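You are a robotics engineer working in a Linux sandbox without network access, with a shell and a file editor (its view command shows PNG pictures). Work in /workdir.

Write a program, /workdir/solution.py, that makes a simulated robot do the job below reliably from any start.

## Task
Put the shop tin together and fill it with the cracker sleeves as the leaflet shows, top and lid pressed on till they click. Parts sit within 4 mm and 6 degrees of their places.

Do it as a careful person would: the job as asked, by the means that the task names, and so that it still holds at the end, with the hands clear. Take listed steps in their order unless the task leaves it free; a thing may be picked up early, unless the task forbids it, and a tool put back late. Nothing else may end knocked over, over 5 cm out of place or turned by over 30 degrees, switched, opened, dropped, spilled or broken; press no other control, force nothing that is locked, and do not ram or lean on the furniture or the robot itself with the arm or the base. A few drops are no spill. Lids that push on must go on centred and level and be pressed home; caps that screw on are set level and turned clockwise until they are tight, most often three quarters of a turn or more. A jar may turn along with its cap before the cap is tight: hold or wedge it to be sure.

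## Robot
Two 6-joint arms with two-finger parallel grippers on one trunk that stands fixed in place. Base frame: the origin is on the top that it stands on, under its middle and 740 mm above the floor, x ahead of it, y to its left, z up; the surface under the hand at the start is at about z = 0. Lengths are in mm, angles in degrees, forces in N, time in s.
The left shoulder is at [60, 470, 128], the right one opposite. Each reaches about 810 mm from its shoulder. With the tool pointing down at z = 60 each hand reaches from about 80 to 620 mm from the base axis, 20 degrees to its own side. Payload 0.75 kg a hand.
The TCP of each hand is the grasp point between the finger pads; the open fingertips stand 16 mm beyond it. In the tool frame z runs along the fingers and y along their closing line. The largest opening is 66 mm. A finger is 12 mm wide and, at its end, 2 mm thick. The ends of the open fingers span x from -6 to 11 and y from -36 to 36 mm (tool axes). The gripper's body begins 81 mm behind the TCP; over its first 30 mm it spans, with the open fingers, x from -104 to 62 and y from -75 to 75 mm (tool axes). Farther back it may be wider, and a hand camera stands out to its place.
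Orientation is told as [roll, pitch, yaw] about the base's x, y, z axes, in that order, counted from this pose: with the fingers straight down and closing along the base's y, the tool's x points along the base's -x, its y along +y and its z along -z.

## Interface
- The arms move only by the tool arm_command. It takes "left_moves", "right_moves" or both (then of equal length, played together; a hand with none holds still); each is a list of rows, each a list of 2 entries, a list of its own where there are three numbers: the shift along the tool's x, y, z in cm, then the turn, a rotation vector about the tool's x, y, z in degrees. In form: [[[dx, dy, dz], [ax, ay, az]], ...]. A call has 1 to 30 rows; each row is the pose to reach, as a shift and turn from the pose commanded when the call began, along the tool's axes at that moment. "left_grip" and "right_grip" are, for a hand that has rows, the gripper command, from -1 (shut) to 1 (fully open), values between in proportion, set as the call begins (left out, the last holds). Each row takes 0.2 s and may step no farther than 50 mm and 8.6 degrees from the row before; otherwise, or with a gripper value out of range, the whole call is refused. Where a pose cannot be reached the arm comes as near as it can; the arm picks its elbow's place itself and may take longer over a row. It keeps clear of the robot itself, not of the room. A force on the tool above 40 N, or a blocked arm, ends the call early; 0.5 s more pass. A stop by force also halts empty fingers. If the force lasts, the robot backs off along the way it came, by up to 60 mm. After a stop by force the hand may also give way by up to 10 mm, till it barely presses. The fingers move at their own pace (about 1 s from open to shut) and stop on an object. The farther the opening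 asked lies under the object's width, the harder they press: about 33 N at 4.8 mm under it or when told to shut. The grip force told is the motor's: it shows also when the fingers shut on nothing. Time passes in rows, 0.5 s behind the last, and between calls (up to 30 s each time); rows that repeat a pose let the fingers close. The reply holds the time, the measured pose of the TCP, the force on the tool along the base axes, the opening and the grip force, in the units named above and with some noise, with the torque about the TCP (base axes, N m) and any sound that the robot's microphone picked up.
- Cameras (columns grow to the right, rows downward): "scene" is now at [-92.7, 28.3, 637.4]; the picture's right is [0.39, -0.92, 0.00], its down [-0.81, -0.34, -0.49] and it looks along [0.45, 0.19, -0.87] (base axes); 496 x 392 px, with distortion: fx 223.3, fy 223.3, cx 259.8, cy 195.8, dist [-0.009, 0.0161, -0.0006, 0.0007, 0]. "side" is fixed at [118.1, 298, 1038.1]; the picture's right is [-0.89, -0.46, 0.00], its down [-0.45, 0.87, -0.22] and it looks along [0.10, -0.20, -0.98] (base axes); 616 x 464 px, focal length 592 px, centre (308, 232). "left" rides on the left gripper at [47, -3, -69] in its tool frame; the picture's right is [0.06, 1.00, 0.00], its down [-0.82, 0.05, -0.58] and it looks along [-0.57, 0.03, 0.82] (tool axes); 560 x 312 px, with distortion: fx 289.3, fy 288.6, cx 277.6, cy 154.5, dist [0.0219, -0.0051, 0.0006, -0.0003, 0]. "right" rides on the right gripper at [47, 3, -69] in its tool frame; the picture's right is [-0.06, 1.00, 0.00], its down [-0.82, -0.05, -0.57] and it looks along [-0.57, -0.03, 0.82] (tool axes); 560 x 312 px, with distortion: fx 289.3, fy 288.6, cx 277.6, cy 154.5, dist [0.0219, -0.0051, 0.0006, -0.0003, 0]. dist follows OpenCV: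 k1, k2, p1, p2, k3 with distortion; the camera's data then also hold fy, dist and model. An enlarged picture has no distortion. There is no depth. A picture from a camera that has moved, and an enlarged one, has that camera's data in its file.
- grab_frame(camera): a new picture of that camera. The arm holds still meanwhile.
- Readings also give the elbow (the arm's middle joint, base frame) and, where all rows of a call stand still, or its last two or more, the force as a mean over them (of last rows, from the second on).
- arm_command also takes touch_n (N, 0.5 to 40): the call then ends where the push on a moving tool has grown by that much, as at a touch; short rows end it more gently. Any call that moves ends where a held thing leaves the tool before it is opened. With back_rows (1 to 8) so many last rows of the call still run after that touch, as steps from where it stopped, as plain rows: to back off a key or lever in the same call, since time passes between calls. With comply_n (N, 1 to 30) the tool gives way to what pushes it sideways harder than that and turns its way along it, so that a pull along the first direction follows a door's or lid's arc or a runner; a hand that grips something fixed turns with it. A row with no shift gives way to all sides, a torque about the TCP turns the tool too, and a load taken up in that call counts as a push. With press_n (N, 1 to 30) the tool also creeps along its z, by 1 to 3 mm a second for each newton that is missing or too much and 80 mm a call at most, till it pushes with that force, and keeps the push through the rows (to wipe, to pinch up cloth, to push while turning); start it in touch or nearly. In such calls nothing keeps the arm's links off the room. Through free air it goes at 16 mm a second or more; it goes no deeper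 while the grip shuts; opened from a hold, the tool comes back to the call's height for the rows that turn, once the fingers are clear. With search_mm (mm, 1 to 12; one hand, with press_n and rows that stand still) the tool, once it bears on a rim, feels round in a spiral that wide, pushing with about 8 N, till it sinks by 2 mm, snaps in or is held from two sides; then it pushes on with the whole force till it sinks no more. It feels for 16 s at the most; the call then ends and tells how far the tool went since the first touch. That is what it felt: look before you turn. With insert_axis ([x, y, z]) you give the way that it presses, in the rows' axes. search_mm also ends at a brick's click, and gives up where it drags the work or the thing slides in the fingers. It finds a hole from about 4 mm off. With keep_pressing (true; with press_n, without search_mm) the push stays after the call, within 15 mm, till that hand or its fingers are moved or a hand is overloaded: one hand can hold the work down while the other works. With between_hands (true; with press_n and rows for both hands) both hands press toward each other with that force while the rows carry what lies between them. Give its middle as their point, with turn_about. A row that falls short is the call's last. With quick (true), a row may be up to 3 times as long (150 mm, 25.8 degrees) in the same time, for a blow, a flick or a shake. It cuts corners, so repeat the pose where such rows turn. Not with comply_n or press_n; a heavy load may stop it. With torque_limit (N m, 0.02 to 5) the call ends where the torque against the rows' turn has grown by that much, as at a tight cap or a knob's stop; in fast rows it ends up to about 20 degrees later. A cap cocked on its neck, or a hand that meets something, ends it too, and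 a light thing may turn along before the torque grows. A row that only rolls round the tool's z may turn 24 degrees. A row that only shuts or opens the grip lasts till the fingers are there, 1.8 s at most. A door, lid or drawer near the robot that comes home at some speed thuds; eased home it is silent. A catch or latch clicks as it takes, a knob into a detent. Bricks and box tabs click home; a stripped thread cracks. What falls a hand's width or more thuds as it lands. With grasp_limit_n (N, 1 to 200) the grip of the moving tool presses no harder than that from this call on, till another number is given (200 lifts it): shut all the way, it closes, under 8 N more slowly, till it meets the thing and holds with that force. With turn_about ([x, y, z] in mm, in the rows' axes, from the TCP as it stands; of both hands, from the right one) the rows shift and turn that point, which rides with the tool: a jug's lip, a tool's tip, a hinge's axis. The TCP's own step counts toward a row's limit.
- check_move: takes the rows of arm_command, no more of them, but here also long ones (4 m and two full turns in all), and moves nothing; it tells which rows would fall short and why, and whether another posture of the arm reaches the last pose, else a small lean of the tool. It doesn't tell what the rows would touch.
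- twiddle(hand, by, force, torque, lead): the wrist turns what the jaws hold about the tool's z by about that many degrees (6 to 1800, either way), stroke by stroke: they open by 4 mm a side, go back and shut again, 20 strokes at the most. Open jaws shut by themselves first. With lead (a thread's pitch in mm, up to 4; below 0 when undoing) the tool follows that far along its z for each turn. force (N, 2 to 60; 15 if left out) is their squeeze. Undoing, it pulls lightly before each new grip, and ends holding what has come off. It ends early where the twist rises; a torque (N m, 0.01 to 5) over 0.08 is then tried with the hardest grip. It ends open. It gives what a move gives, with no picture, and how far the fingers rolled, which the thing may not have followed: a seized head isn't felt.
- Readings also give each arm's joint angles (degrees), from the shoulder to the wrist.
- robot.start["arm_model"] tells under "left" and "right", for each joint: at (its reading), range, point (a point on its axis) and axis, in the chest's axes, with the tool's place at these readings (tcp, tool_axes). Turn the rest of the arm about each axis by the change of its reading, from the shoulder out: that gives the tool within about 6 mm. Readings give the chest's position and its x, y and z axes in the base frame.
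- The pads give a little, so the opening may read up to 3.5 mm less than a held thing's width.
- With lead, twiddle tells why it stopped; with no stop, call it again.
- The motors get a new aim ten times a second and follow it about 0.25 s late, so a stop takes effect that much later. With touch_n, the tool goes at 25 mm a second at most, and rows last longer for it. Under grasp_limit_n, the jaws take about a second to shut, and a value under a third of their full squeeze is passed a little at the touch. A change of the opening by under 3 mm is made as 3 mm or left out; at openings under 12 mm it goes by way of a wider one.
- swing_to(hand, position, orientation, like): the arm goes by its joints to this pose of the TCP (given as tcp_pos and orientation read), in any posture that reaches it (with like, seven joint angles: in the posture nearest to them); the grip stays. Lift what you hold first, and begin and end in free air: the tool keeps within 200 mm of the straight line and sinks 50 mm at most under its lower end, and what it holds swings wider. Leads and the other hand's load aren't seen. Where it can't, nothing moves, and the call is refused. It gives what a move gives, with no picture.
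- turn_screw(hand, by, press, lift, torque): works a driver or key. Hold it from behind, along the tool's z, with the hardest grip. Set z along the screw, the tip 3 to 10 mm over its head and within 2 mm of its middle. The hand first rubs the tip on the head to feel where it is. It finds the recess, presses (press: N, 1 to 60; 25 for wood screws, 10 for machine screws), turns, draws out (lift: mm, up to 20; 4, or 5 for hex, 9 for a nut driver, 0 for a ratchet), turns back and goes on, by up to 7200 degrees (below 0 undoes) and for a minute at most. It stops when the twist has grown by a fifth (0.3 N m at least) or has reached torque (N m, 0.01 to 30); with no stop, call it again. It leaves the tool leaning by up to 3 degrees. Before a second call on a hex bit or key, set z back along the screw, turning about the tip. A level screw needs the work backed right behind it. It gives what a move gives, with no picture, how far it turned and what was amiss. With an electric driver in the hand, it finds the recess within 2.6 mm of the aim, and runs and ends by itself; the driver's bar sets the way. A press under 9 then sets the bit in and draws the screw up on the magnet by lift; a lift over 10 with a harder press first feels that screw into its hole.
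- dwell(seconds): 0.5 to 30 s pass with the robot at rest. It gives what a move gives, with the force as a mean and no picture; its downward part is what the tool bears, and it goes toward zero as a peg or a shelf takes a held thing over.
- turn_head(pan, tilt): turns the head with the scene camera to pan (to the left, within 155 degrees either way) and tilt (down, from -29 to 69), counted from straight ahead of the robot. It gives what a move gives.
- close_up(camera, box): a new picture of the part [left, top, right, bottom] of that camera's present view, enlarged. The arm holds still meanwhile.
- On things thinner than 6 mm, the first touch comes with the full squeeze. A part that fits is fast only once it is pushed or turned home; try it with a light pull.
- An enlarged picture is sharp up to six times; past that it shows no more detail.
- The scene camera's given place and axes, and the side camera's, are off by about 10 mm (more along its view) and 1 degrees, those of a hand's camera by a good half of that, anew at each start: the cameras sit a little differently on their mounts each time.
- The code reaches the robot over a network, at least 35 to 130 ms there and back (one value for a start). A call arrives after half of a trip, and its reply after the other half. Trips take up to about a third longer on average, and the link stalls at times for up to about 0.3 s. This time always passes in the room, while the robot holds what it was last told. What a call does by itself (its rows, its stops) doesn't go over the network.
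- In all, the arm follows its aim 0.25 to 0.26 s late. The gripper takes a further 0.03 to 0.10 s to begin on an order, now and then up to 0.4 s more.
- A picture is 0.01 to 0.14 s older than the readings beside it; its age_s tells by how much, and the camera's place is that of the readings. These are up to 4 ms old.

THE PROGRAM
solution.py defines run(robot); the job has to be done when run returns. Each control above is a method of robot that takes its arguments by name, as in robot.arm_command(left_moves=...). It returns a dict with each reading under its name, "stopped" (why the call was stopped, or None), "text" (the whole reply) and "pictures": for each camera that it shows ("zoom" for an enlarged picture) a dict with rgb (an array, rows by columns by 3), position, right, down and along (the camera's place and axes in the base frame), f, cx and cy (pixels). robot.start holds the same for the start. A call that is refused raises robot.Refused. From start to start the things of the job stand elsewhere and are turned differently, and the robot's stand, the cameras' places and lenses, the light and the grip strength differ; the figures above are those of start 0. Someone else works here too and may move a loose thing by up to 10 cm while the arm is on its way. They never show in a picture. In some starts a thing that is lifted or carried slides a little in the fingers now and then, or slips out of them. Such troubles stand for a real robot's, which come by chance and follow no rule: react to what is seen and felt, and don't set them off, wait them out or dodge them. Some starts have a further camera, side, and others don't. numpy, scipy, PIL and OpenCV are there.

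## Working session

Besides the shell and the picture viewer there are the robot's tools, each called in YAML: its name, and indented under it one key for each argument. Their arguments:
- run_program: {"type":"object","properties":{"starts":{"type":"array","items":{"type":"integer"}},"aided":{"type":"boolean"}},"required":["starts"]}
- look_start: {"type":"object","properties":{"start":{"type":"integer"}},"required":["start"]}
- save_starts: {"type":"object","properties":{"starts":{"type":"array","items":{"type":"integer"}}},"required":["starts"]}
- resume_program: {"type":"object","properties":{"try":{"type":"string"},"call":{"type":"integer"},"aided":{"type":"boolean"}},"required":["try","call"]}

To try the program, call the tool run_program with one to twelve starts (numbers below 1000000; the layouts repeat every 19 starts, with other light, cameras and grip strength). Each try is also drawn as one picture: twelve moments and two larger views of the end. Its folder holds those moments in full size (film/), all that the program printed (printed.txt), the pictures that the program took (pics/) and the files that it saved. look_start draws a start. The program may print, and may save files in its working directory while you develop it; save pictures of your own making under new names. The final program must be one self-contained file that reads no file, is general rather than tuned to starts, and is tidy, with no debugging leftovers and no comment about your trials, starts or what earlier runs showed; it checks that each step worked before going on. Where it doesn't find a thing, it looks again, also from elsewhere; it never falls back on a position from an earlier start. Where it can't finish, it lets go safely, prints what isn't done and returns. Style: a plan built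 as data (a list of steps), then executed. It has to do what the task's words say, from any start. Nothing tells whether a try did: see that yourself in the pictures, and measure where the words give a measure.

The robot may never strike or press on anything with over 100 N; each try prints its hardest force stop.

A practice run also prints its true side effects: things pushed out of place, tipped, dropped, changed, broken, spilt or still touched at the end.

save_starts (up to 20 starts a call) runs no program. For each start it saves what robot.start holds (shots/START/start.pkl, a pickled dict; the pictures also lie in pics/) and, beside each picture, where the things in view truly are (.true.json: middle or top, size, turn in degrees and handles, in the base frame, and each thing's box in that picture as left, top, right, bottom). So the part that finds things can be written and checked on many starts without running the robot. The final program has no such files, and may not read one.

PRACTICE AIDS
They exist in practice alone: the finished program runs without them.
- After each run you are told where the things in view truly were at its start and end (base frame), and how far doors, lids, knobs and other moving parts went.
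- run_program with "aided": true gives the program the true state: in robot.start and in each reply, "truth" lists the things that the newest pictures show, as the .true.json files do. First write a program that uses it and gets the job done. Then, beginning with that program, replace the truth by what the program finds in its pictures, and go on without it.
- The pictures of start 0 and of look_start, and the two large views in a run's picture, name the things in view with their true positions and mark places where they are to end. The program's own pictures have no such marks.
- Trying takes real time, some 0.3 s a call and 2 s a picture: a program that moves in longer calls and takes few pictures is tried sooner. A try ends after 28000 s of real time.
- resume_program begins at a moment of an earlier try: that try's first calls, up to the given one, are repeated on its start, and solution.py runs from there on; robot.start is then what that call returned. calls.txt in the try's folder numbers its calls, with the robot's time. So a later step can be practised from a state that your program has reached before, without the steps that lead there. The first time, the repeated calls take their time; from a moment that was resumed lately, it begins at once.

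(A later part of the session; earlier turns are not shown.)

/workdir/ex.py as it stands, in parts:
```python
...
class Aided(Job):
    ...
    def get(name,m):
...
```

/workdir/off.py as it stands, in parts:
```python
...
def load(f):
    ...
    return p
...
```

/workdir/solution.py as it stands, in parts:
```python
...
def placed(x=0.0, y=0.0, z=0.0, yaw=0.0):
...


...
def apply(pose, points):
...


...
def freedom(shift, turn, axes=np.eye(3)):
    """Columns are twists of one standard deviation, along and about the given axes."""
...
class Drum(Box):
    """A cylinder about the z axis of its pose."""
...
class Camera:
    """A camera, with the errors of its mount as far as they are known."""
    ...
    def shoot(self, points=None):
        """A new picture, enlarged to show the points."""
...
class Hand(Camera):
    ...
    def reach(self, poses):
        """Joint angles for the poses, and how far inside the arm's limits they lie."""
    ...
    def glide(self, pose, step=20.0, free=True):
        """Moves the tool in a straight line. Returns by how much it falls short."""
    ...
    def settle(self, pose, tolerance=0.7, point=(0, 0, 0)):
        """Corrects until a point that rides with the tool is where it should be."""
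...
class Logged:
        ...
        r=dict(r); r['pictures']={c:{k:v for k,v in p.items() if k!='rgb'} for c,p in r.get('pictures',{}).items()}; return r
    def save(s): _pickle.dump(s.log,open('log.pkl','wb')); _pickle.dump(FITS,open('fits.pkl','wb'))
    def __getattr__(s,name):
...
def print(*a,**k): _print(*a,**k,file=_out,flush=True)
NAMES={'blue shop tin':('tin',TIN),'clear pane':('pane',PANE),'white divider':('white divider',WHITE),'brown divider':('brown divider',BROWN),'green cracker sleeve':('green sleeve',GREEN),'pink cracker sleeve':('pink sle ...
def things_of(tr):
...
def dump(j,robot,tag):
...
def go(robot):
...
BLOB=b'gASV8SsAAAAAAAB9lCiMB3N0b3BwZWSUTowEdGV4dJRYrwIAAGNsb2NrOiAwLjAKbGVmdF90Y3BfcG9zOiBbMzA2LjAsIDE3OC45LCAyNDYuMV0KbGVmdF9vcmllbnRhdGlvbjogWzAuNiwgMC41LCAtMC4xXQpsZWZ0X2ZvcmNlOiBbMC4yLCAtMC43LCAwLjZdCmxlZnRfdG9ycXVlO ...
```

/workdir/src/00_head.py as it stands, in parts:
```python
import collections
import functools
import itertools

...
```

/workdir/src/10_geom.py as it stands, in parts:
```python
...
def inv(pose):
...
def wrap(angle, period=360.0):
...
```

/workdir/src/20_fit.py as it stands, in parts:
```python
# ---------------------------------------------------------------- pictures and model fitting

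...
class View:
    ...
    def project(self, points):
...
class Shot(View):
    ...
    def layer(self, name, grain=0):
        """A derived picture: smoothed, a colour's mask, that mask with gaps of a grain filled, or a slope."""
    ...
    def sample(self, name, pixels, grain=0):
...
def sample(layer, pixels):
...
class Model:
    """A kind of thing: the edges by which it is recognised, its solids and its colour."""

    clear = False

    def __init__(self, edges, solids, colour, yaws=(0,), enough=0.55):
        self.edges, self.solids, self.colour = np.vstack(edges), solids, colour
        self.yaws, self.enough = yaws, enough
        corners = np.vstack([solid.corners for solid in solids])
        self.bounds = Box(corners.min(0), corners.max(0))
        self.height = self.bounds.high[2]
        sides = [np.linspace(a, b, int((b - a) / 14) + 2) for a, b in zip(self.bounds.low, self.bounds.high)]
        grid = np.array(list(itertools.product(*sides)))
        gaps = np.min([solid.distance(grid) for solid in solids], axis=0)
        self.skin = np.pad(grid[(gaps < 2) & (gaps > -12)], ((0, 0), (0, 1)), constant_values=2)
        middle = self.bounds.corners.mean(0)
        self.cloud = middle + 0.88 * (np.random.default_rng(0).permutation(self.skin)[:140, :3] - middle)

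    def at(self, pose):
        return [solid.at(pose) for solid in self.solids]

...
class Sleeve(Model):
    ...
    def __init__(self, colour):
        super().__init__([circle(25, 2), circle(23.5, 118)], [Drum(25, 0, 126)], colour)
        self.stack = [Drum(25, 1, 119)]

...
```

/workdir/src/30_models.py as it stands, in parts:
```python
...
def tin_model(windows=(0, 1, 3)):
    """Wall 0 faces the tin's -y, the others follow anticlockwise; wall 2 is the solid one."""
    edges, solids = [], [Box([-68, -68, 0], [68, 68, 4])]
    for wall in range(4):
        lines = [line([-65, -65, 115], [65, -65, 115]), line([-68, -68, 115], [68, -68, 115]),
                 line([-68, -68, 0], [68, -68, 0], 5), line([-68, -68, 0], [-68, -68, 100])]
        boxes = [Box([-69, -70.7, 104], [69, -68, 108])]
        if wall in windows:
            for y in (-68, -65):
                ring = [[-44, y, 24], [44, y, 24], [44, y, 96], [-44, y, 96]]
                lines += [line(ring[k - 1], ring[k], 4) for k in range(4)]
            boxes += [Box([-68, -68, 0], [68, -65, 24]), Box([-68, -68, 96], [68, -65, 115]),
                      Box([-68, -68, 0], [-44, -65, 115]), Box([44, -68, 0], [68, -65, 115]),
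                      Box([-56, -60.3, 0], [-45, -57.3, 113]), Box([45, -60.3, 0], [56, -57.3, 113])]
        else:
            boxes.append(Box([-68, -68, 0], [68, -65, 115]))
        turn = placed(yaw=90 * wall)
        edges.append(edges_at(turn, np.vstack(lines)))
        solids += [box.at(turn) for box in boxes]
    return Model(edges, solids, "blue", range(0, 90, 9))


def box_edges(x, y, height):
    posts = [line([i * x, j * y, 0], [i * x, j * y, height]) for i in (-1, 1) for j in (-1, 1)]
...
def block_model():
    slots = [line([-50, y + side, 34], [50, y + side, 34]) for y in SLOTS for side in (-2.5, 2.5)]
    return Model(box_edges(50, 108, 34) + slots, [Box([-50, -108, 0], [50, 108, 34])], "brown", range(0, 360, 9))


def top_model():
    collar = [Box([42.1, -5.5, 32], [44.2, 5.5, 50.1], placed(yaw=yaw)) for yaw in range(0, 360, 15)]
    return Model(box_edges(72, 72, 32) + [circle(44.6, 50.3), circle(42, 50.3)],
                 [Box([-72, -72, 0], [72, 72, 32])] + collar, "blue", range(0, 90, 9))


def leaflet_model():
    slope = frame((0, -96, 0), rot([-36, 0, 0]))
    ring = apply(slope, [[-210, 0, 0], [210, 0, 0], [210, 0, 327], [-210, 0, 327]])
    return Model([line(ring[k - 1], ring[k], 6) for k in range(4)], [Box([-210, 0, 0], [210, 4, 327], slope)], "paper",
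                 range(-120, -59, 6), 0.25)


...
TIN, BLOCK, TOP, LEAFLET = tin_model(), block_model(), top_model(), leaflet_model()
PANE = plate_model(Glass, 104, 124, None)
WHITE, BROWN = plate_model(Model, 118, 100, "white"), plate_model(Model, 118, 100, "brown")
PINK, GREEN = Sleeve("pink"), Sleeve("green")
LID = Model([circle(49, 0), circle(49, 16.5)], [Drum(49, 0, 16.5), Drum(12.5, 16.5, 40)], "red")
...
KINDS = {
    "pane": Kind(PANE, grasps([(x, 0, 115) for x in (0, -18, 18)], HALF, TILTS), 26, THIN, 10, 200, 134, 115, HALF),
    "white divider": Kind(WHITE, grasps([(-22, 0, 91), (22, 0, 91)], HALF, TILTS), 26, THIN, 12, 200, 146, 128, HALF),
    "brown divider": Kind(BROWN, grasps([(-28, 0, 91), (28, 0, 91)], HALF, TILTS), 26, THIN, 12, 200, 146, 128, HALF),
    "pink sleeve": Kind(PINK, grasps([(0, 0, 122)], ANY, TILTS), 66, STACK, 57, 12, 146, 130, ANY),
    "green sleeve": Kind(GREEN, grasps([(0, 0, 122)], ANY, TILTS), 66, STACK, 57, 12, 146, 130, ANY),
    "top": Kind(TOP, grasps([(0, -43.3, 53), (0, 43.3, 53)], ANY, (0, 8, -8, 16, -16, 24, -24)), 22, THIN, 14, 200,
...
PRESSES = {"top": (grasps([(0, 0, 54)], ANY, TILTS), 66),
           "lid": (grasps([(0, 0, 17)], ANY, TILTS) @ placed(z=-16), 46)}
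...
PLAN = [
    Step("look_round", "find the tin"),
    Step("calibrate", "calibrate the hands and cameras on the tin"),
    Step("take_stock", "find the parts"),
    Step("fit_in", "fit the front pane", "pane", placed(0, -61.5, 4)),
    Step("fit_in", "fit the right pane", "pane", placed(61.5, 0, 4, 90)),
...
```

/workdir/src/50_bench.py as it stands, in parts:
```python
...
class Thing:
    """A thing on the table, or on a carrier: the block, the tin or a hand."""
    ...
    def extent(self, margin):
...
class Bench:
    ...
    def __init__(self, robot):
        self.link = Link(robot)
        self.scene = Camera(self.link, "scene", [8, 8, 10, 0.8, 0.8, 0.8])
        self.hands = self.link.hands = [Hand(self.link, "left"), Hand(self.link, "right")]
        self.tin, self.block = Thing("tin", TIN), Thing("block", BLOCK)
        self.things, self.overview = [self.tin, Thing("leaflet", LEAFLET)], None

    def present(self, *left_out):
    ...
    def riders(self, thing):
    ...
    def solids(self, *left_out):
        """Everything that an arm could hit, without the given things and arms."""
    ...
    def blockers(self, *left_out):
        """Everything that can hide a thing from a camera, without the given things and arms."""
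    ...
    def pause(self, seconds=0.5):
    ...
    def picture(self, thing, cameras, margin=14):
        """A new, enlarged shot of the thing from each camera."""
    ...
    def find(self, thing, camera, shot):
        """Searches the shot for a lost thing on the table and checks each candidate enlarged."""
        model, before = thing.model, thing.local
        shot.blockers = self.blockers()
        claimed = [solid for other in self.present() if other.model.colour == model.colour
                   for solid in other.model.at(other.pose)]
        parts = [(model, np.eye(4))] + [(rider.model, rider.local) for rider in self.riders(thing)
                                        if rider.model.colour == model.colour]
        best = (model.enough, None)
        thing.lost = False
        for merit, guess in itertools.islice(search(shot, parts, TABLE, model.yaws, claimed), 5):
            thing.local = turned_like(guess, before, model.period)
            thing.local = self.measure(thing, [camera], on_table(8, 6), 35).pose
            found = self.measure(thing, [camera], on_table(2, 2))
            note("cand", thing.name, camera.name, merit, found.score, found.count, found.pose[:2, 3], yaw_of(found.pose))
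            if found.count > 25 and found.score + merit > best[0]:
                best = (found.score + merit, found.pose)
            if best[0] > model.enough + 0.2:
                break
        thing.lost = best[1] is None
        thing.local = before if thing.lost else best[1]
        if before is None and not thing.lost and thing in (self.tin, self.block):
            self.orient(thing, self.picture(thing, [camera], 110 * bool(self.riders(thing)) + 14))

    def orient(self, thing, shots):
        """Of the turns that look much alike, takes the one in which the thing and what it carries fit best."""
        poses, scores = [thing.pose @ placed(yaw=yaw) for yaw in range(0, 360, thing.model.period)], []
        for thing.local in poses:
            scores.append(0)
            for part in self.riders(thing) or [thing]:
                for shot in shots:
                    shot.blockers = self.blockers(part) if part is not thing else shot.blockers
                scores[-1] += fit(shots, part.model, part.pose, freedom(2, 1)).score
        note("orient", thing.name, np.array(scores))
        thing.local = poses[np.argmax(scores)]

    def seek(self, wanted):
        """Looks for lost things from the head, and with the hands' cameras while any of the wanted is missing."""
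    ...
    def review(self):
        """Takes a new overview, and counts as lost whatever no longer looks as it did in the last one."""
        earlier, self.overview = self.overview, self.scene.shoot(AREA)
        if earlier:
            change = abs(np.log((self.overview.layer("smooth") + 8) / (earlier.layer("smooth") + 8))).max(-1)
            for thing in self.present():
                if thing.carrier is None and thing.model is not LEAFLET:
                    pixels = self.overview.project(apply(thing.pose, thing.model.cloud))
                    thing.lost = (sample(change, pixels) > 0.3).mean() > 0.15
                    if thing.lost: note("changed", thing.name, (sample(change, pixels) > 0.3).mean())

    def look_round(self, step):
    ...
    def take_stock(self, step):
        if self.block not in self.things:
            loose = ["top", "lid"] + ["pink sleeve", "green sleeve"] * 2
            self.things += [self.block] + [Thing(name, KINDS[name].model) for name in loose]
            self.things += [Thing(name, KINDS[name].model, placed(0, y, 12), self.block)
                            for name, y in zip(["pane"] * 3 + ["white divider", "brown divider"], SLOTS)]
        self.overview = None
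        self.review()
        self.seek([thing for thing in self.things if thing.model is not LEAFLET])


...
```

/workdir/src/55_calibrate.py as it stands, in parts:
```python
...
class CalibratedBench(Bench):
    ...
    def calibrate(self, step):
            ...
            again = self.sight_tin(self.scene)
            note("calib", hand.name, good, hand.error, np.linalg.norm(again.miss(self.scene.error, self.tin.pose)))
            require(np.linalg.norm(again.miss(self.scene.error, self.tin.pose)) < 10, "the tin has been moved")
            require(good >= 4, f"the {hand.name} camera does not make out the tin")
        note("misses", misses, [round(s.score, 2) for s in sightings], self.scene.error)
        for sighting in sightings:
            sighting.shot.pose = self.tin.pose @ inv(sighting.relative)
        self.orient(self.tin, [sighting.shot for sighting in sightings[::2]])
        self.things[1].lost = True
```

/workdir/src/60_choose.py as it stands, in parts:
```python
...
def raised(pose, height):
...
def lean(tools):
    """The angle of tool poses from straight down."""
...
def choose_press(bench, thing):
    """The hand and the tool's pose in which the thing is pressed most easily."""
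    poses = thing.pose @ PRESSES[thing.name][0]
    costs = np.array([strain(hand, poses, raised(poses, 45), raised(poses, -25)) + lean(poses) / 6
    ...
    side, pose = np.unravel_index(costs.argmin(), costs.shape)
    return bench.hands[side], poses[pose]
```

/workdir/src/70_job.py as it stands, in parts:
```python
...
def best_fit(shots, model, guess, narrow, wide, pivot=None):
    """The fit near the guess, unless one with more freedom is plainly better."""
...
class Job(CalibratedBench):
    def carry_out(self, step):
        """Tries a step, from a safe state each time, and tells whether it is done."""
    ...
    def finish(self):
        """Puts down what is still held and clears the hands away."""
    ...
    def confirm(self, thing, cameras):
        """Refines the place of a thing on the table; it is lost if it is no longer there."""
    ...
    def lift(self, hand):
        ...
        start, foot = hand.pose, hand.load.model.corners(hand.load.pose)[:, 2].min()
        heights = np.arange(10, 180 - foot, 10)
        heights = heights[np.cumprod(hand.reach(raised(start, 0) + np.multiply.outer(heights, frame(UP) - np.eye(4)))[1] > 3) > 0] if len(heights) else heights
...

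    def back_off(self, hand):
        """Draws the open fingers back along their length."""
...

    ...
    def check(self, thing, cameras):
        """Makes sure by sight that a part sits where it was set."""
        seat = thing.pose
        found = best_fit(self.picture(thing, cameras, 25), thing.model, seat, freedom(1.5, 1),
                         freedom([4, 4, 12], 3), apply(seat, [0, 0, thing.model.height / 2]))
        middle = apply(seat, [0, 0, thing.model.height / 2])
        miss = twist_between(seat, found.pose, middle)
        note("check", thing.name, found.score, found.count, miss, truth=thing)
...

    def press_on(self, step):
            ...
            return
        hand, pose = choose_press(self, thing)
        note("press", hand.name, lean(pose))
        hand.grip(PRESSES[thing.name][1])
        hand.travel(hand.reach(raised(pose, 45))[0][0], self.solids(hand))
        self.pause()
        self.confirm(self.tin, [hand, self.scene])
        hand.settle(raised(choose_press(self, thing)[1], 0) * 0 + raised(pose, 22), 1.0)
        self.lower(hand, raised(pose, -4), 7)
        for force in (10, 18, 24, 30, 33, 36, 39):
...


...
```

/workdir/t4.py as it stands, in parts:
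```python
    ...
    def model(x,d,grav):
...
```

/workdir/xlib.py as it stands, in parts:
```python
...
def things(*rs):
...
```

```bash
cd /workdir && cat > ed.py <<'E'
def sub(f,*pairs):
    s=open(f).read()
    for a,b in zip(pairs[::2],pairs[1::2]):
        assert s.count(a)==1,(f,s.count(a),a)
        s=s.replace(a,b)
    open(f,'w').write(s)
E
python - <<'E'
from ed import sub
sub('src/00_head.py','import collections\n','import collections\nimport contextlib\n')
sub('src/20_fit.py','''    """A kind of thing: the edges by which it is recognised, its solids and its colour."""

    clear = False

    def __init__(self, edges, solids, colour, yaws=(0,), enough=0.55):
        self.edges, self.solids, self.colour = np.vstack(edges), solids, colour
        self.yaws, self.enough = yaws, enough
''','''    """A kind of thing: the edges by which it is recognised, its solids and its colour.

    It is searched for in the given yaws and looks much the same every period (degrees). A find must reach
    the merit `enough`, a fit in a known place the score `sure`.
    """

    clear = False

    def __init__(self, edges, solids, colour, yaws=(0,), period=360, enough=0.55, sure=0.25):
        self.edges, self.solids, self.colour = np.vstack(edges), solids, colour
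        self.yaws, self.period, self.enough, self.sure = yaws, period, enough, sure
''','[Drum(25, 0, 126)], colour)','[Drum(25, 0, 126)], colour, sure=0.22)')
sub('src/30_models.py','"blue", range(0, 90, 9))\n\n\ndef box_edges','"blue", range(0, 90, 9), 90)\n\n\ndef box_edges',
 '"brown", range(0, 360, 9))','"brown", range(0, 360, 9), 180)','+ collar, "blue", range(0, 90, 9))','+ collar, "blue", range(0, 90, 9), 90)','range(-120, -59, 6), 0.25)','range(-120, -59, 6), enough=0.25)')
sub('src/50_bench.py','''        self.tin, self.block = Thing("tin", TIN), Thing("block", BLOCK)
        self.things, self.overview = [self.tin, Thing("leaflet", LEAFLET)], None
''','''        self.tin, self.leaflet, self.block = Thing("tin", TIN), Thing("leaflet", LEAFLET), Thing("block", BLOCK)
        self.things, self.overview = [self.tin, self.leaflet], None
''','''            self.orient(thing, self.picture(thing, [camera], 110 * bool(self.riders(thing)) + 14))
''','''            group = [thing] + self.riders(thing)
            shot = camera.shoot(np.vstack([part.extent(14) for part in group]))
            shot.blockers = self.blockers(*group)
            self.orient(thing, [shot])
''','''        poses, scores = [thing.pose @ placed(yaw=yaw) for yaw in range(0, 360, thing.model.period)], []
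        for thing.local in poses:
            scores.append(0)
            for part in self.riders(thing) or [thing]:
                for shot in shots:
                    shot.blockers = self.blockers(part) if part is not thing else shot.blockers
                scores[-1] += fit(shots, part.model, part.pose, freedom(2, 1)).score
''','''        poses = [thing.pose @ placed(yaw=yaw) for yaw in range(0, 360, thing.model.period)]
        parts = [(rider.model, rider.local) for rider in self.riders(thing)] or [(thing.model, np.eye(4))]
        scores = [sum(fit(shots, model, pose @ local, freedom(2, 1)).score for model, local in parts) for pose in poses]
''','''        if earlier:
            change = abs(np.log((self.overview.layer("smooth") + 8) / (earlier.layer("smooth") + 8))).max(-1)
            for thing in self.present():
                if thing.carrier is None and thing.model is not LEAFLET:
                    pixels = self.overview.project(apply(thing.pose, thing.model.cloud))
                    thing.lost = (sample(change, pixels) > 0.3).mean() > 0.15
                    if thing.lost: note("changed", thing.name, (sample(change, pixels) > 0.3).mean())
''','''        for thing in self.present(self.leaflet):
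            if earlier and thing.carrier is None:
                points = apply(thing.pose, thing.model.cloud)
                then, now = (np.log(shot.sample("smooth", shot.project(points)) + 8) for shot in (earlier, self.overview))
                thing.lost = (abs(now - then).max(1) > 0.3).mean() > 0.15
                note("changed", thing.name, (abs(now - then).max(1) > 0.3).mean(), only=thing.lost)
''','''        self.overview = None
        self.review()
        self.seek([thing for thing in self.things if thing.model is not LEAFLET])
''','''        self.overview, self.leaflet.lost = None, True
        self.review()
        self.seek([thing for thing in self.things if thing is not self.leaflet])
''')
sub('src/55_calibrate.py','        self.things[1].lost = True\n','')
sub('src/60_choose.py','''    """The hand and the tool's pose in which the thing is pressed most easily."""''','''    """The hand, and the tool's pose on the thing, with which it is pressed most easily."""''','return bench.hands[side], poses[pose]','return bench.hands[side], PRESSES[thing.name][0][pose]')
s=open('src/70_job.py').read()
a=s.index('        heights = np.arange(10, 180 - foot, 10)');b=s.index('    def back_off')
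s=s[:a]+'''        poses = (raised(start, height) for height in np.arange(10, 180 - foot, 10))
        poses = list(itertools.takewhile(lambda pose: hand.reach(pose)[1][0] > 2, poses))
        if poses:
            hand.glide(poses[:3][-1], 8, free=False)
            hand.glide(poses[-1])

'''+s[b:]
open('src/70_job.py','w').write(s)
sub('src/70_job.py','''        hand, pose = choose_press(self, thing)
        note("press", hand.name, lean(pose))
''','''        hand, place = choose_press(self, thing)
        note("press", hand.name, lean(place))
''','''hand.reach(raised(pose, 45))[0][0], self.solids(hand))
        self.pause()
        self.confirm(self.tin, [hand, self.scene])
        hand.settle(raised(choose_press(self, thing)[1], 0) * 0 + raised(pose, 22), 1.0)
''','''hand.reach(raised(thing.pose @ place, 45))[0][0], self.solids(hand))
        self.pause()
        self.confirm(self.tin, [hand, self.scene])
        pose = thing.pose @ place
        hand.settle(raised(pose, 28), 1.0)
''','''        seat = thing.pose
        found = best_fit(self.picture(thing, cameras, 25), thing.model, seat, freedom(1.5, 1),
                         freedom([4, 4, 12], 3), apply(seat, [0, 0, thing.model.height / 2]))
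        middle = apply(seat, [0, 0, thing.model.height / 2])
''','''        seat, middle = thing.pose, apply(thing.pose, [0, 0, thing.model.height / 2])
        found = best_fit(self.picture(thing, cameras, 25), thing.model, seat, freedom(1.5, 1), freedom([4, 4, 12], 3),
                         middle)
''')
E
cat > logwrap.py <<'E'

import pickle as _pickle, time as _time, traceback as _tb
class Logged:
    def __init__(s,robot):
        s.r=robot; s.start=robot.start; s.Refused=robot.Refused; s.log=[]; s.n=0; s.truth={}; s.clock=0
        s.log.append((0,'start',{},s.strip(robot.start),0))
    def strip(s,r):
        s.clock=r.get('clock',s.clock); s.truth=r.get('truth',s.truth)
        if r.get('heard') or r.get('stopped'): note('!!',r.get('heard'),r.get('stopped'))
        r=dict(r); r['pictures']={c:{k:v for k,v in p.items() if k!='rgb'} for c,p in r.get('pictures',{}).items()}; return r
    def save(s): _pickle.dump(s.log,open('log.pkl','wb')); _pickle.dump(FITS,open('fits.pkl','wb')); _pickle.dump(STATES,open('states.pkl','wb'))
    def __getattr__(s,name):
        def call(**kw):
            s.n+=1; t=_time.time()
            try: r=getattr(s.r,name)(**kw)
            except s.Refused as e:
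                s.log.append((s.n,name,kw,{'refused':str(e)},0)); raise
            s.log.append((s.n,name,kw,s.strip(r),_time.time()-t)); return r
        return call
FITS=[];STATES={};R=None
def _dump(solids): return [('balls',s.balls.astype('f2')) if isinstance(s,Balls) else ('drum' if isinstance(s,Drum) else 'box',s.low,s.high,s.pose) for s in solids]
_shoot=Camera.shoot
def _shoot2(self,*a,**k):
    sh=_shoot(self,*a,**k); sh.tag=(R.n,self.name,np.ones(3) if self.white is None else self.white.copy()); return sh
Camera.shoot=_shoot2
_fit=fit
def fit(shots,model,guess,spread,pivot=None,**k):
    F=_fit(shots,model,guess,spread,pivot,**k)
    for s in shots:
        if getattr(s,'dumped',(None,))[0] is not s.blockers: s.dumped=(s.blockers,_dump(s.blockers))
    FITS.append(dict(shots=[(s.tag,s.pose,s.dumped[1]) for s in shots],model=([n for n,v in globals().items() if v is model]+['?'])[0],guess=guess,spread=spread,pivot=pivot,fit=tuple(F)))
    return F
_out=open('out.txt','w')
NAMES={'blue shop tin':('tin',TIN),'clear pane':('pane',PANE),'white divider':('white divider',WHITE),'brown divider':('brown divider',BROWN),'green cracker sleeve':('green sleeve',GREEN),'pink cracker sleeve':('pink sleeve',PINK),'blue tin top':('top',TOP),'red tin lid':('lid',LID),'slotted block':('block',BLOCK)}
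def _fmt(v):
    if isinstance(v,np.ndarray): return '['+' '.join('%g'%x for x in v.round(1 if abs(v).max()>1.0 or len(v)==6 else 2).ravel()+0.)+']'
    return '%g'%round(float(v),2) if isinstance(v,(float,np.floating)) else str(v)
def note(*a,truth=None,only=True):
    if not only: return
    a=list(a)
    if truth is not None and R.truth:
        mid=apply(truth.pose,[0,0,truth.model.height/2])
        c=[t for t in R.truth if NAMES.get(t['name'],[0])[0]==truth.name]
        if c:
            t=min(c,key=lambda t:np.linalg.norm(t['centre']-mid)); a+=['T-',t['centre']-mid,'tilt',t['tilt']]
    _out.write('%d/%d f%d '%(R.n if R else 0,R.clock if R else 0,len(FITS)-1)+' '.join(map(_fmt,a))+'\n');_out.flush()
def note_error(e): note('TROUBLE',e if isinstance(e,Trouble) else _tb.format_exc())
def _state(j):
    ref=lambda c:None if c is None else (j.things+j.hands).index(c)
    seat=lambda t:next((k for k,s in enumerate(PLAN) if s.seat is t.seat and t.seat is not None),None)
    return dict(n=R.n,clicks=j.link.clicks,things=[(t.name,t.local,ref(t.carrier),t.lost,(t.home[0],ref(t.home[1])),seat(t),t.clicks) for t in j.things],
      cams=[(c.error.copy(),c.white,getattr(c,'lead',np.zeros(1)).copy(),getattr(c,'command',None)) for c in [j.scene]+j.hands])
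_carry=Job.carry_out
def _carry2(j,step):
    k=[s is step for s in PLAN].index(True); STATES[k]=_state(j); note('== %d'%k,step.what,'real',round(_time.time()-T0))
    if k==1 and LEAF and not j.leaflet.lost: j.scene.shoot(j.leaflet.extent(-10))
    if k>=STOP: return False
    return _carry(j,step)
Job.carry_out=_carry2
STOP=99;LEAF=True;BLOB=None
_run=run
def run(robot):
    global R,T0
    T0=_time.time();R=Logged(robot)
    try:
        if not BLOB: return _run(R)
        import base64
        start,st,first=_pickle.loads(base64.b64decode(BLOB))
        for c,p in start['pictures'].items(): p['rgb']=np.zeros((392,496,3) if c=='scene' else (312,560,3))
        R.start=start;R.n=st['n'];j=Job(R)
        j.things=[j.tin,j.leaflet,j.block][:len(st['things'])]+[Thing(t[0],KINDS[t[0]].model) for t in st['things'][3:]]
        ref=lambda c:None if c is None else (j.things+j.hands)[c]
        for t,(n,l,c,lost,home,seat,clicks) in zip(j.things,st['things']):
            t.local,t.carrier,t.lost,t.home,t.seat,t.clicks=l,ref(c),lost,(home[0],ref(home[1])),None if seat is None else PLAN[seat].seat,clicks
        for c,v in zip([j.scene]+j.hands,st['cams']):
            c.error,c.white=v[:2]
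            if v[3] is not None: c.lead,c.command=v[2:4]
        j.link.clicks=st['clicks'];j.pause();j.scene.shoot()
        if 'go' in globals(): return go(j)
        for step in PLAN[first:]:
            if not j.carry_out(step): return j.finish()
    finally: R.save()
E
cat > mk.sh <<'E'
#!/bin/bash
# mk.sh [-x EXTRA.py] [-s STOPSTEP] [RUN STEP [STARTRUN]] : dev build
X=;S=99
while getopts x:s: o; do case $o in x) X=$OPTARG;; s) S=$OPTARG;; esac; done; shift $((OPTIND-1))
cat src/[0-8]*.py logwrap.py $X > solution.py; echo "STOP=$S" >> solution.py
if [ -n "$1" ]; then python - "$1" "$2" "${3:-$1}" >> solution.py <<'P'
import sys,pickle,base64,glob
g=lambda r:sorted(glob.glob('runs/'+r+'*'))[0]
k=int(sys.argv[2]);st=pickle.load(open(g(sys.argv[1])+'/states.pkl','rb'))[k];print('BLOB=%r'%base64.b64encode(pickle.dumps((pickle.load(open(g(sys.argv[3])+'/log.pkl','rb'))[0][3],st,k))));print('resume',g(sys.argv[1]),'at',st['n'],file=sys.stderr)
P
fi
python -c "import ast;ast.parse(open('solution.py').read())"
E
./mk.sh; python -m pyflakes solution.py 2>&1 | head; python - <<'E'
src=open('/workdir/solution.py').read()
import os;os.chdir('/tmp');exec(compile(src,'s','exec'));print(len(PLAN))
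E
```

```text
python3.13: No module named pyflakes
14
```

run_program:
  starts: [1,2,3]
  aided: true

```text
start 1: the program ran to its end; ended at 1410 s after 979 calls; force stops 0; side effects: none; picture: runs/013_start1/film.png
truly, at the start (base frame, mm): blue shop tin middle [361.0, 16.0, 58.0], turned 4.0 degrees; clear pane middle [279.0, 173.0, 74.0], turned -90.0 degrees; clear pane middle [324.0, 173.0, 74.0], turned -90.0 degrees; clear pane middle [369.0, 173.0, 74.0], turned -90.0 degrees; white divider middle [412.0, 173.0, 62.0], turned -90.0 degrees; brown divider middle [457.0, 173.0, 62.0], turned -90.0 degrees; green cracker sleeve middle [575.0, -204.0, 63.0], turned 161.0 degrees; green cracker sleeve middle [440.0, -128.0, 63.0], turned 128.0 degrees; pink cracker sleeve middle [199.0, 62.0, 63.0], turned 67.0 degrees; pink cracker sleeve middle [384.0, -250.0, 63.0], turned -3.0 degrees; blue tin top middle [240.0, -182.0, 26.0], turned -160.0 degrees; red tin lid middle [278.0, 345.0, 20.0], turned 45.0 degrees; slotted block middle [367.0, 173.0, 17.0], turned -90.0 degrees; small green cracker middle [271.0, -335.0, 14.0], turned -90.0 degrees; small green cracker middle [356.0, -335.0, 14.0], turned -20.0 degrees; small green cracker middle [441.0, -335.0, 14.0], turned 50.0 degrees
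truly, at the end (base frame, mm): blue shop tin middle [362.0, 17.0, 58.0], turned 5.0 degrees; clear pane middle [367.0, -45.0, 66.0], turned -175.0 degrees; clear pane middle [424.0, 22.0, 66.0], turned -85.0 degrees; clear pane middle [299.0, 11.0, 66.0], turned -85.0 degrees; white divider middle [360.0, 17.0, 54.0], turned 5.0 degrees; brown divider middle [361.0, 16.0, 54.0], turned -85.0 degrees; green cracker sleeve middle [391.0, 50.0, 67.0], turned 163.0 degrees; green cracker sleeve middle [333.0, -16.0, 67.0], turned 131.0 degrees; pink cracker sleeve middle [325.0, 46.0, 67.0], turned 121.0 degrees; pink cracker sleeve middle [395.0, -10.0, 67.0], turned 16.0 degrees; blue tin top middle [362.0, 17.0, 131.0], turned -175.0 degrees; red tin lid middle [362.0, 17.0, 163.0], turned 23.0 degrees; bamboo post middle [228.0, -558.0, 69.0], turned -90.0 degrees; small yellow cracker middle [271.0, -421.0, 14.0], turned -60.0 degrees; small green cracker middle [271.0, -335.0, 14.0], turned -90.0 degrees; small yellow cracker middle [356.0, -421.0, 14.0], turned 10.0 degrees
While trying to put the lid on and press it till it clicks: the fingers missed the lid.
The tin is put together, filled and closed.

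start 2: the program ran to its end; ended at 1369 s after 903 calls; force stops 0; side effects: none; picture: runs/013_start2/film.png
truly, at the start (base frame, mm): blue shop tin middle [428.0, 5.0, 58.0], turned 75.0 degrees; clear pane middle [206.0, 199.0, 74.0], turned -97.0 degrees; clear pane middle [251.0, 193.0, 74.0], turned -97.0 degrees; clear pane middle [296.0, 187.0, 74.0], turned -97.0 degrees; white divider middle [338.0, 182.0, 62.0], turned -97.0 degrees; brown divider middle [383.0, 176.0, 62.0], turned -97.0 degrees; green cracker sleeve middle [401.0, -138.0, 63.0], turned -178.0 degrees; green cracker sleeve middle [398.0, -222.0, 63.0], turned 81.0 degrees; pink cracker sleeve middle [203.0, 14.0, 63.0], turned 24.0 degrees; pink cracker sleeve middle [582.0, -200.0, 63.0], turned -115.0 degrees; blue tin top middle [197.0, -166.0, 26.0], turned 80.0 degrees; red tin lid middle [321.0, 373.0, 20.0], turned -62.0 degrees; slotted block middle [294.0, 188.0, 17.0], turned -97.0 degrees; small green cracker middle [356.0, -335.0, 14.0], turned -20.0 degrees; small green cracker middle [271.0, -335.0, 14.0], turned -90.0 degrees; small green cracker middle [441.0, -335.0, 14.0], turned 50.0 degrees
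truly, at the end (base frame, mm): blue shop tin middle [428.0, 6.0, 58.0], turned 75.0 degrees; clear pane middle [490.0, -10.0, 66.0], turned -105.0 degrees; clear pane middle [443.0, 66.0, 66.0], turned -15.0 degrees; clear pane middle [413.0, -55.0, 66.0], turned 165.0 degrees; white divider middle [428.0, 5.0, 54.0], turned -105.0 degrees; brown divider middle [428.0, 4.0, 54.0], turned -14.0 degrees; green cracker sleeve middle [406.0, 44.0, 67.0], turned -163.0 degrees; green cracker sleeve middle [449.0, -32.0, 67.0], turned 85.0 degrees; pink cracker sleeve middle [392.0, -17.0, 67.0], turned 4.0 degrees; pink cracker sleeve middle [467.0, 28.0, 67.0], turned -90.0 degrees; blue tin top middle [428.0, 6.0, 131.0], turned 75.0 degrees; red tin lid middle [428.0, 6.0, 163.0], turned -124.0 degrees; bamboo post middle [228.0, -558.0, 69.0], turned -90.0 degrees; small yellow cracker middle [271.0, -421.0, 14.0], turned -60.0 degrees; small green cracker middle [271.0, -335.0, 14.0], turned -90.0 degrees; small yellow cracker middle [356.0, -421.0, 14.0], turned 10.0 degrees
The tin is put together, filled and closed.

start 3: the program ran to its end; ended at 1359 s after 925 calls; force stops 0; side effects: none; picture: runs/013_start3/film.png
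truly, at the start (base frame, mm): blue shop tin middle [215.0, 5.0, 58.0], turned 101.0 degrees; clear pane middle [148.0, 201.0, 74.0], turned -97.0 degrees; clear pane middle [193.0, 195.0, 74.0], turned -97.0 degrees; clear pane middle [237.0, 190.0, 74.0], turned -97.0 degrees; white divider middle [280.0, 184.0, 62.0], turned -97.0 degrees; brown divider middle [324.0, 179.0, 62.0], turned -97.0 degrees; green cracker sleeve middle [457.0, 115.0, 63.0], turned -1.0 degrees; green cracker sleeve middle [435.0, 1.0, 63.0], turned 128.0 degrees; pink cracker sleeve middle [460.0, -110.0, 63.0], turned -108.0 degrees; pink cracker sleeve middle [605.0, -233.0, 63.0], turned 8.0 degrees; blue tin top middle [253.0, -185.0, 26.0], turned -171.0 degrees; red tin lid middle [449.0, 313.0, 20.0], turned 158.0 degrees; slotted block middle [235.0, 190.0, 17.0], turned -97.0 degrees; small green cracker middle [356.0, -335.0, 14.0], turned -20.0 degrees; small green cracker middle [271.0, -335.0, 14.0], turned -90.0 degrees; small green cracker middle [441.0, -335.0, 14.0], turned 50.0 degrees
truly, at the end (base frame, mm): blue shop tin middle [215.0, 4.0, 58.0], turned 102.0 degrees; clear pane middle [277.0, 17.0, 66.0], turned -78.0 degrees; clear pane middle [202.0, 65.0, 66.0], turned 12.0 degrees; clear pane middle [228.0, -57.0, 66.0], turned -168.0 degrees; white divider middle [215.0, 3.0, 54.0], turned -78.0 degrees; brown divider middle [216.0, 3.0, 54.0], turned 13.0 degrees; green cracker sleeve middle [179.0, 27.0, 67.0], turned -19.0 degrees; green cracker sleeve middle [253.0, -20.0, 67.0], turned -132.0 degrees; pink cracker sleeve middle [193.0, -37.0, 67.0], turned -66.0 degrees; pink cracker sleeve middle [240.0, 39.0, 67.0], turned 48.0 degrees;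 blue tin top middle [215.0, 4.0, 131.0], turned -167.0 degrees; red tin lid middle [215.0, 4.0, 163.0], turned 110.0 degrees; bamboo post middle [228.0, -558.0, 69.0], turned -90.0 degrees; small yellow cracker middle [271.0, -421.0, 14.0], turned -60.0 degrees; small green cracker middle [271.0, -335.0, 14.0], turned -90.0 degrees; small yellow cracker middle [356.0, -421.0, 14.0], turned 10.0 degrees
The tin is put together, filled and closed.
```

```bash
cd /workdir; ls runs/013_start1; cat runs/013_start1/printed.txt | cut -c1-200 | head; cat > ev.py <<'E'
"""ev.py RUN.. : seat errors from the last truth of aided runs, and the notable lines"""
from dev import *
import sys
def seats(tr):
    tin=[t for t in tr if t['name']=='blue shop tin'][0];T=inv(placed(*tin['centre'][:2],0,tin['yaw']));out=[]
    for t in tr:
        p=apply(T,t['centre']);n=t['name']
        if np.hypot(*p[:2])>90 or t is tin: continue
        if 'sleeve' in n:
            e=p-[31*np.sign(p[0]),31*np.sign(p[1]),67];ok=(p[0]*p[1]<0)==('pink' in n);out.append('%s%s(%.0f,%.0f)=%.1f'%(n[0],'' if ok else '!WRONG',p[0],p[1],np.linalg.norm(e)))
        elif 'pane' in n:
            k=np.argmax(abs(p[:2]));out.append('pane(%.1f,%.0f,%.0f)'%(abs(p[k]),p[1-k],p[2]-66))
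        elif 'divider' in n: out.append('%s(%.0f,%.0f,%.0f;%.0f)'%(n[0],p[0],p[1],p[2]-54,wrap(t['yaw']-tin['yaw']-90*('brown' in n),180)))
        else: out.append('%s(%.0f,%.0f,%.0f)'%(n.split()[-1],*p))
    return ' '.join(out)
if __name__=='__main__':
  for a in sys.argv[1:]:
    for run in sorted(glob.glob('runs/'+a+'*')):
        L=pickle.load(open(run+'/log.pkl','rb'));O=open(run+'/out.txt').read().split('\n')
        last={}
        for l in L:
            tr=l[3].get('truth')
            if tr and sum('sleeve' in t['name'] or 'pane' in t['name'] for t in tr)>=7 and any(t['name']=='blue shop tin' for t in tr): last=tr
        print('##',run[5:],O[-2][:40],seats(last) if last else '')
        for o in O:
            if any(w in o for w in('TROUBLE','!!','not in','Error','File "')): print('   ',o[:170])
E
python ev.py 013; grep -v "cand\|confirm tin" runs/013_start1/out.txt | cut -c1-150 | head -120
```

```text
calls.txt
film
film.png
fits.pkl
log.pkl
out.txt
pics
printed.txt
solution.py
states.pkl
While trying to put the lid on and press it till it clicks: the fingers missed the lid.
The tin is put together, filled and closed.
## 013_start1 979/1409 f291 check lid 0.72 181 [0.6 -0 pane(62.2,-0,0) pane(62.2,-0,0) pane(63.3,-0,0) w(-2,0,0;0) b(-1,-1,0;0) g(32,30)=1.0 g(-32,-30)=1.0 p(-34,32)=3.5 p(31,-30)=1.3 top(0,0,131) lid(0,0,163)
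    863/1246 f263 !! snap None
    884/1276 f269 TROUBLE the fingers missed the lid
    973/1399 f288 !! snap None
## 013_start2 903/1368 f271 check lid 0.66 181 [0.8 -0 pane(64.0,1,0) pane(61.8,1,0) pane(62.8,-1,0) w(-1,-0,0;0) b(-2,-1,0;1) g(31,31)=0.1 g(-31,-30)=0.9 p(-32,29)=2.2 p(31,-32)=1.0 top(0,0,131) lid(0,0,163)
    809/1230 f246 !! snap None
    897/1358 f268 !! snap None
## 013_start3 925/1359 f285 check lid 0.66 178 [0.2 -0 pane(63.3,-0,0) pane(62.4,0,0) pane(62.4,-0,0) w(-1,0,0;0) b(-1,-1,0;1) g(30,30)=1.2 g(-31,-32)=1.2 p(-36,30)=4.6 p(29,-32)=2.1 top(0,0,131) lid(0,0,163)
    832/1224 f260 !! snap None
    919/1349 f282 !! snap None
0/0 f-1 == 0 find the tin real 0
11/11 f5 orient tin [0.68 0.65 0.62 0.58]
13/11 f7 == 1 calibrate the hands and cameras on the tin real 18
38/72 f23 calib left 6 [-1.1 -0.1 -7.6 -0.1 0 -0.1 -1.3 0 -0.3 2.7 1.3 1.1] 0.41
65/142 f46 calib right 6 [-5.1 -6.9 -3 0.6 -0.2 0 0.2 0.6 -0.7 -2.5 4.6 1.6] 0.7
65/142 f46 misses [0.6 0.9 2.8 1.2 2 1 1.9 6.8 6.9 2.4 2.2 1.3 2.3 3.6 0.8] [0.64, 0.49, 0.54, 0.49, 0.54, 0.57, 0.48, 0.48, 0.5, 0.41, 0.41, 0.55, 0.
65/142 f50 orient tin [0.51 0.46 0.46 0.45]
65/142 f50 == 2 find the parts real 140
79/142 f72 orient block [1 2.5]
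91/142 f84 == 3 fit the front pane real 177
92/142 f84 take pane right lean 48 cost 12
98/174 f85 confirm block 0.33 400 [-0.26 -0.21 -0.02] T- [6.3 3.8 0] tilt 0
125/219 f89 watch pane 0.49 216 [2.8 1.4 2.1 0.2 -0.8 0] z 139.21 open 1.8 T- [9.7 4.2 1.9] tilt 1
137/231 f93 watch pane 0.43 220 [0.2 0.1 0 0.1 0.3 0.1] z 117.7 open 1.8 T- [7.8 3.5 0.3] tilt 1
149/243 f97 watch pane 0.44 181 [0 -0.7 0 -0.3 0 -0.3] z 92.31 open 1.8 T- [7.3 3.5 -0.3] tilt 0
155/256 f97 down drop 16 left 3.53
164/264 f100 check pane 0.32 168 [-0.6 1.9 -0.6 2.5 0 -0.3] T- [7.1 3.7 0] tilt 0
168/280 f100 == 4 fit the right pane real 296
169/280 f100 take pane left lean 24 cost 9.78
175/289 f101 confirm block 0.55 656 [0.09 0.32 0.11] T- [6.5 4 0] tilt 0
195/320 f105 watch pane 0.59 298 [0.4 0.9 0.1 0 -0.1 -0.2] z 131.99 open 1.8 T- [5.7 5 0.2] tilt 0
210/336 f109 watch pane 0.55 317 [0.3 0.2 -0.2 0 0 0.1] z 118.14 open 1.8 T- [6 3.9 0.6] tilt 0
226/353 f113 watch pane 0.56 264 [0.2 -0.1 -0.2 0 -0.3 -0.2] z 87.28 open 1.8 T- [6.1 3.7 0.5] tilt 1
231/364 f113 down drop 16 left 0.91
240/372 f116 check pane 0.31 196 [-0.7 -0.4 2.4 -1 0.9 -0.6] T- [7.1 4.5 0] tilt 0
242/381 f116 == 5 fit the left pane real 412
243/381 f116 take pane left lean 12 cost 6.39
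248/390 f117 confirm block 0.57 652 [0.12 0.05 0.05] T- [6.5 3.7 0] tilt 0
265/416 f121 watch pane 0.27 294 [0 1.6 -5.9 0.2 -0.3 -0.3] z 126.93 open 1.8 T- [6.1 4.8 -5.8] tilt 0
282/434 f125 watch pane 0.39 304 [-0.3 0.2 0.2 0.1 0.3 0.1] z 121.75 open 1.8 T- [6.1 3.2 0.5] tilt 0
297/451 f129 watch pane 0.44 217 [-0.5 -0.2 1.3 0 0.3 -0.2] z 91.26 open 1.8 T- [6 3 0] tilt 1
303/463 f129 down drop 12 left 0.8
312/472 f132 check pane 0.34 213 [-0.8 -1.4 0.1 0.1 -0.3 0.2] T- [4.9 1.7 0] tilt 0
314/481 f132 == 6 fit the white divider real 524
315/481 f132 changed tin 0.18
317/481 f134 take white divider left lean 24 cost 6.9
323/492 f135 confirm block 0.63 724 [-0.27 -0.26 -0.13] T- [6.3 3.6 0] tilt 0
339/520 f139 watch white divider 0.64 262 [-0.4 -0.1 1.6 -0.3 -0.1 -0.5] z 147.65 open 1.8 T- [5.7 3.8 0.9] tilt 1
351/532 f143 watch white divider 0.65 260 [0.5 -0.1 -0.6 0 -0.1 -0.1] z 126.96 open 1.8 T- [6.3 4.1 -0.6] tilt 1
366/548 f147 watch white divider 0.59 250 [-0.1 0.3 0.4 0.1 0.2 0.2] z 105.7 open 1.8 T- [6.4 4.4 -0.2] tilt 1
373/564 f147 down drop 8 left 0.7
382/572 f150 check white divider 0.59 331 [-1.2 -0.5 1.7 0.6 0.2 0.4] T- [4.5 3.1 0] tilt 0
385/583 f150 == 7 fit the brown divider real 650
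386/583 f150 changed block 0.23
388/583 f152 take brown divider left lean 12 cost 2.55
393/597 f153 confirm block 0.6 903 [0.45 -0.06 0.01] T- [6.5 3.5 0] tilt 0
414/628 f157 watch brown divider 0.57 347 [0.2 -0.7 1.1 -0.4 0.2 -0.2] z 146.02 open 1.8 T- [5.9 3.2 1] tilt 0
431/647 f161 watch brown divider 0.58 344 [0.3 0 0.2 -0.1 0 0] z 135.1 open 1.8 T- [6.4 3.3 0.1] tilt 0
446/664 f165 watch brown divider 0.66 329 [-0.5 -0.1 0.2 0 0 0] z 102.81 open 1.8 T- [5 3 0.3] tilt 0
453/680 f165 down drop 0 left 0.4
462/688 f168 check brown divider 0.52 353 [-2.1 -1 1.7 0 -0.6 0.1] T- [5.5 3.1 0] tilt 0
464/698 f168 == 8 put a pink sleeve in at the back left real 787
465/698 f168 changed tin 0.2
475/698 f178 take pink sleeve left lean 12 cost 2.92
480/710 f179 confirm pink sleeve 0.3 202 [2.4 0.3 0] T- [7.4 4.5 0] tilt 0
498/739 f183 watch pink sleeve 0.5 257 [-1 0.8 -2.4 0 0.6 0] z 140.17 open 46.1 T- [6.5 4.8 -1.6] tilt 1
515/757 f187 watch pink sleeve 0.52 249 [0.3 -0.2 1.5 -0.2 0.1 0] z 136.74 open 46.1 T- [6.6 3.6 1.7] tilt 1
525/768 f191 watch pink sleeve 0.43 233 [1.5 -1.3 0 -1 -1.1 0] z 106.19 open 46.1 T- [6 4 -0.2] tilt 2
532/783 f191 down drop 4 left 1.75
541/791 f194 check pink sleeve 0.33 256 [-1.8 1.3 2.9 -0.1 -3.2 0] T- [3.3 3.8 0] tilt 0
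544/801 f194 == 9 put a pink sleeve in at the front right real 914
545/801 f194 take pink sleeve right lean 24 cost 7.65
550/809 f195 confirm pink sleeve 0.29 197 [-0.53 0.54 0.03] T- [8.8 5.2 0] tilt 0
570/841 f199 watch pink sleeve 0.46 244 [-2.3 -1.5 -1.2 -0.5 0.5 0] z 143.41 open 46.1 T- [5.6 3.1 -2.7] tilt 1
584/855 f203 watch pink sleeve 0.47 244 [2.3 0.7 -1.7 0.7 -1.4 0] z 140.91 open 46.1 T- [7.1 3.9 -0.6] tilt 2
595/866 f207 watch pink sleeve 0.49 247 [0.9 -0.6 -0.9 -0.7 -0.4 0] z 135.2 open 46.1 T- [6.6 4.1 0.9] tilt 1
610/883 f211 watch pink sleeve 0.51 244 [-0.5 0.6 0.1 0.8 0.2 0] z 106.62 open 46.1 T- [6 3.2 1.5] tilt 1
617/898 f211 down drop 16 left 1.93
626/906 f214 check pink sleeve 0.37 187 [-0.5 1.1 0.2 0.8 -0.3 0] T- [6.3 5.6 0] tilt 0
629/917 f214 == 10 put a green sleeve in at the back right real 1049
630/917 f214 take green sleeve right lean 36 cost 8.78
635/925 f215 confirm green sleeve 0.3 179 [-0.8 -1.5 0] T- [4.6 4.1 0] tilt 0
661/964 f219 watch green sleeve 0.39 223 [-3.4 -1.3 0.6 -0.2 -0.3 0] z 146.34 open 46.4 T- [2.8 2.8 -1.7] tilt 0
674/977 f223 watch green sleeve 0.38 233 [-1.2 -0.4 -1.9 0 1 0] z 136.9 open 46.4 T- [6.5 3.9 -2.8] tilt 1
689/994 f227 watch green sleeve 0.35 218 [-0.2 0.3 -1.7 0.2 0.2 0] z 105.23 open 46.4 T- [6.8 3.5 0.1] tilt 1
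696/1008 f227 down drop 12 left 0.96
705/1016 f230 check green sleeve 0.32 144 [1.1 -0.5 1.7 -0.9 1.1 0] T- [7.4 3.7 0] tilt 0
708/1026 f230 == 11 put a green sleeve in at the front left real 1177
709/1026 f230 take green sleeve right lean 12 cost 5.14
714/1035 f231 confirm green sleeve 0.3 210 [0.06 -0.11 0.01] T- [10 4.1 0] tilt 0
732/1062 f235 watch green sleeve 0.38 242 [1.3 0.5 1.5 -0.1 -0.9 0] z 143.4 open 46.4 T- [6.9 3.9 3.1] tilt 0
744/1074 f239 watch green sleeve 0.4 250 [-0.1 -0.4 -0.4 -0.4 0.8 0] z 135.33 open 46.4 T- [7.3 3.5 1.3] tilt 1
759/1091 f243 watch green sleeve 0.42 238 [-0.1 0 0.9 0.1 -0.3 0] z 103.87 open 46.4 T- [6.1 3.3 2] tilt 1
765/1105 f243 down drop 18 left 1.2
774/1113 f246 check green sleeve 0.27 230 [1 -0.3 0.2 -1.7 -0.5 0] T- [7.2 4.8 0] tilt 0
777/1123 f246 == 12 put the top on and press it till it clicks real 1300
778/1123 f246 take top right lean 8 cost 3.93
783/1130 f247 confirm top 0.45 721 [-0.1 0.04 0.02] T- [6.7 3.6 0.9] tilt 0
804/1162 f251 watch top 0.4 824 [-2.8 -1.5 -4.6 0.1 0.6 3.4] z 140.25 open 2.2 T- [3.8 1.9 -4.9] tilt 1
817/1176 f255 watch top 0.43 861 [0.1 0.1 0.3 -0.1 0 0.1] z 121.5 open 2.2 T- [6.4 3.6 -0.2] tilt 0
831/1192 f259 watch top 0.39 798 [-0.5 0.3 0.5 0.4 0.3 0] z 107.39 open 2.2 T- [6.4 3.9 0.1] tilt 0
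840/1202 f262 check top 0.35 1078 [0.1 0.3 2.1 0.5 0.3 0.5] T- [6.9 4.2 1.5] tilt 0
843/1214 f262 press left 12
861/1240 f263 pressed 10 [1.2 -0.4 0.8] 0 T- [6.7 3 1.5] tilt 0
862/1243 f263 pressed 18 [1.8 -0.9 0.6] 0 T- [6.7 3 0.5] tilt 0
863/1246 f263 !! snap None
863/1246 f263 pressed 24 [1.5 -1.4 -1] 1 T- [6.7 3 0.5] tilt 0
869/1256 f266 check top 0.51 442 [1.6 -0.3 -0.8 -0.3 0.1 -0.3] T- [6.7 3 0.5] tilt 0
869/1256 f266 == 13 put the lid on and press it till it clicks real 1470
870/1256 f266 changed tin 0.45
872/1256 f268 take lid left lean 12 cost 4.8
877/1264 f269 confirm lid 0.57 246 [1.2 0.5 0] T- [6.5 3.9 0] tilt 0
884/1276 f269 TROUBLE the fingers missed the lid
895/1288 f271 take lid left lean 12 cost 4.8
900/1295 f272 confirm lid 0.53 244 [0.01 0.06 -0.01] T- [6.4 4 0] tilt 0
918/1324 f276 watch lid 0.69 311 [0.1 0 -1.7 0.5 0 0] z 168.55 open 24.5 T- [6.9 3.2 -2.2] tilt 1
928/1333 f280 watch lid 0.68 311 [0.2 0.1 -0.1 -0.2 0 0] z 161.85 open 24.5 T- [6.4 3.6 0.1] tilt 1
942/1347 f284 watch lid 0.68 307 [0.1 -0.1 -0.2 -0.1 -0.2 0] z 144.37 open 24.5 T- [6.2 3.1 -0.6] tilt 1
951/1357 f287 check lid 0.66 419 [-0.4 -0.5 0.7 0 0.4 0] T- [6.2 2.9 0.5] tilt 0
954/1367 f287 press left 12
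971/1394 f288 pressed 10 [1.3 0.7 0.8] 0 T- [7.3 3.3 0.5] tilt 0
972/1396 f288 pressed 18 [1.2 0.4 0.5] 0 T- [7.3 3.3 -0.5] tilt 1
973/1399 f288 !! snap None
973/1399 f288 pressed 24 [1.1 0.4 0.2] 1 T- [7.3 3.3 -0.5] tilt 0
979/1409 f291 check lid 0.72 181 [0.6 -0.5 -1.3 -0.2 0.3 0] T- [7.3 3.3 -0.5] tilt 0
```

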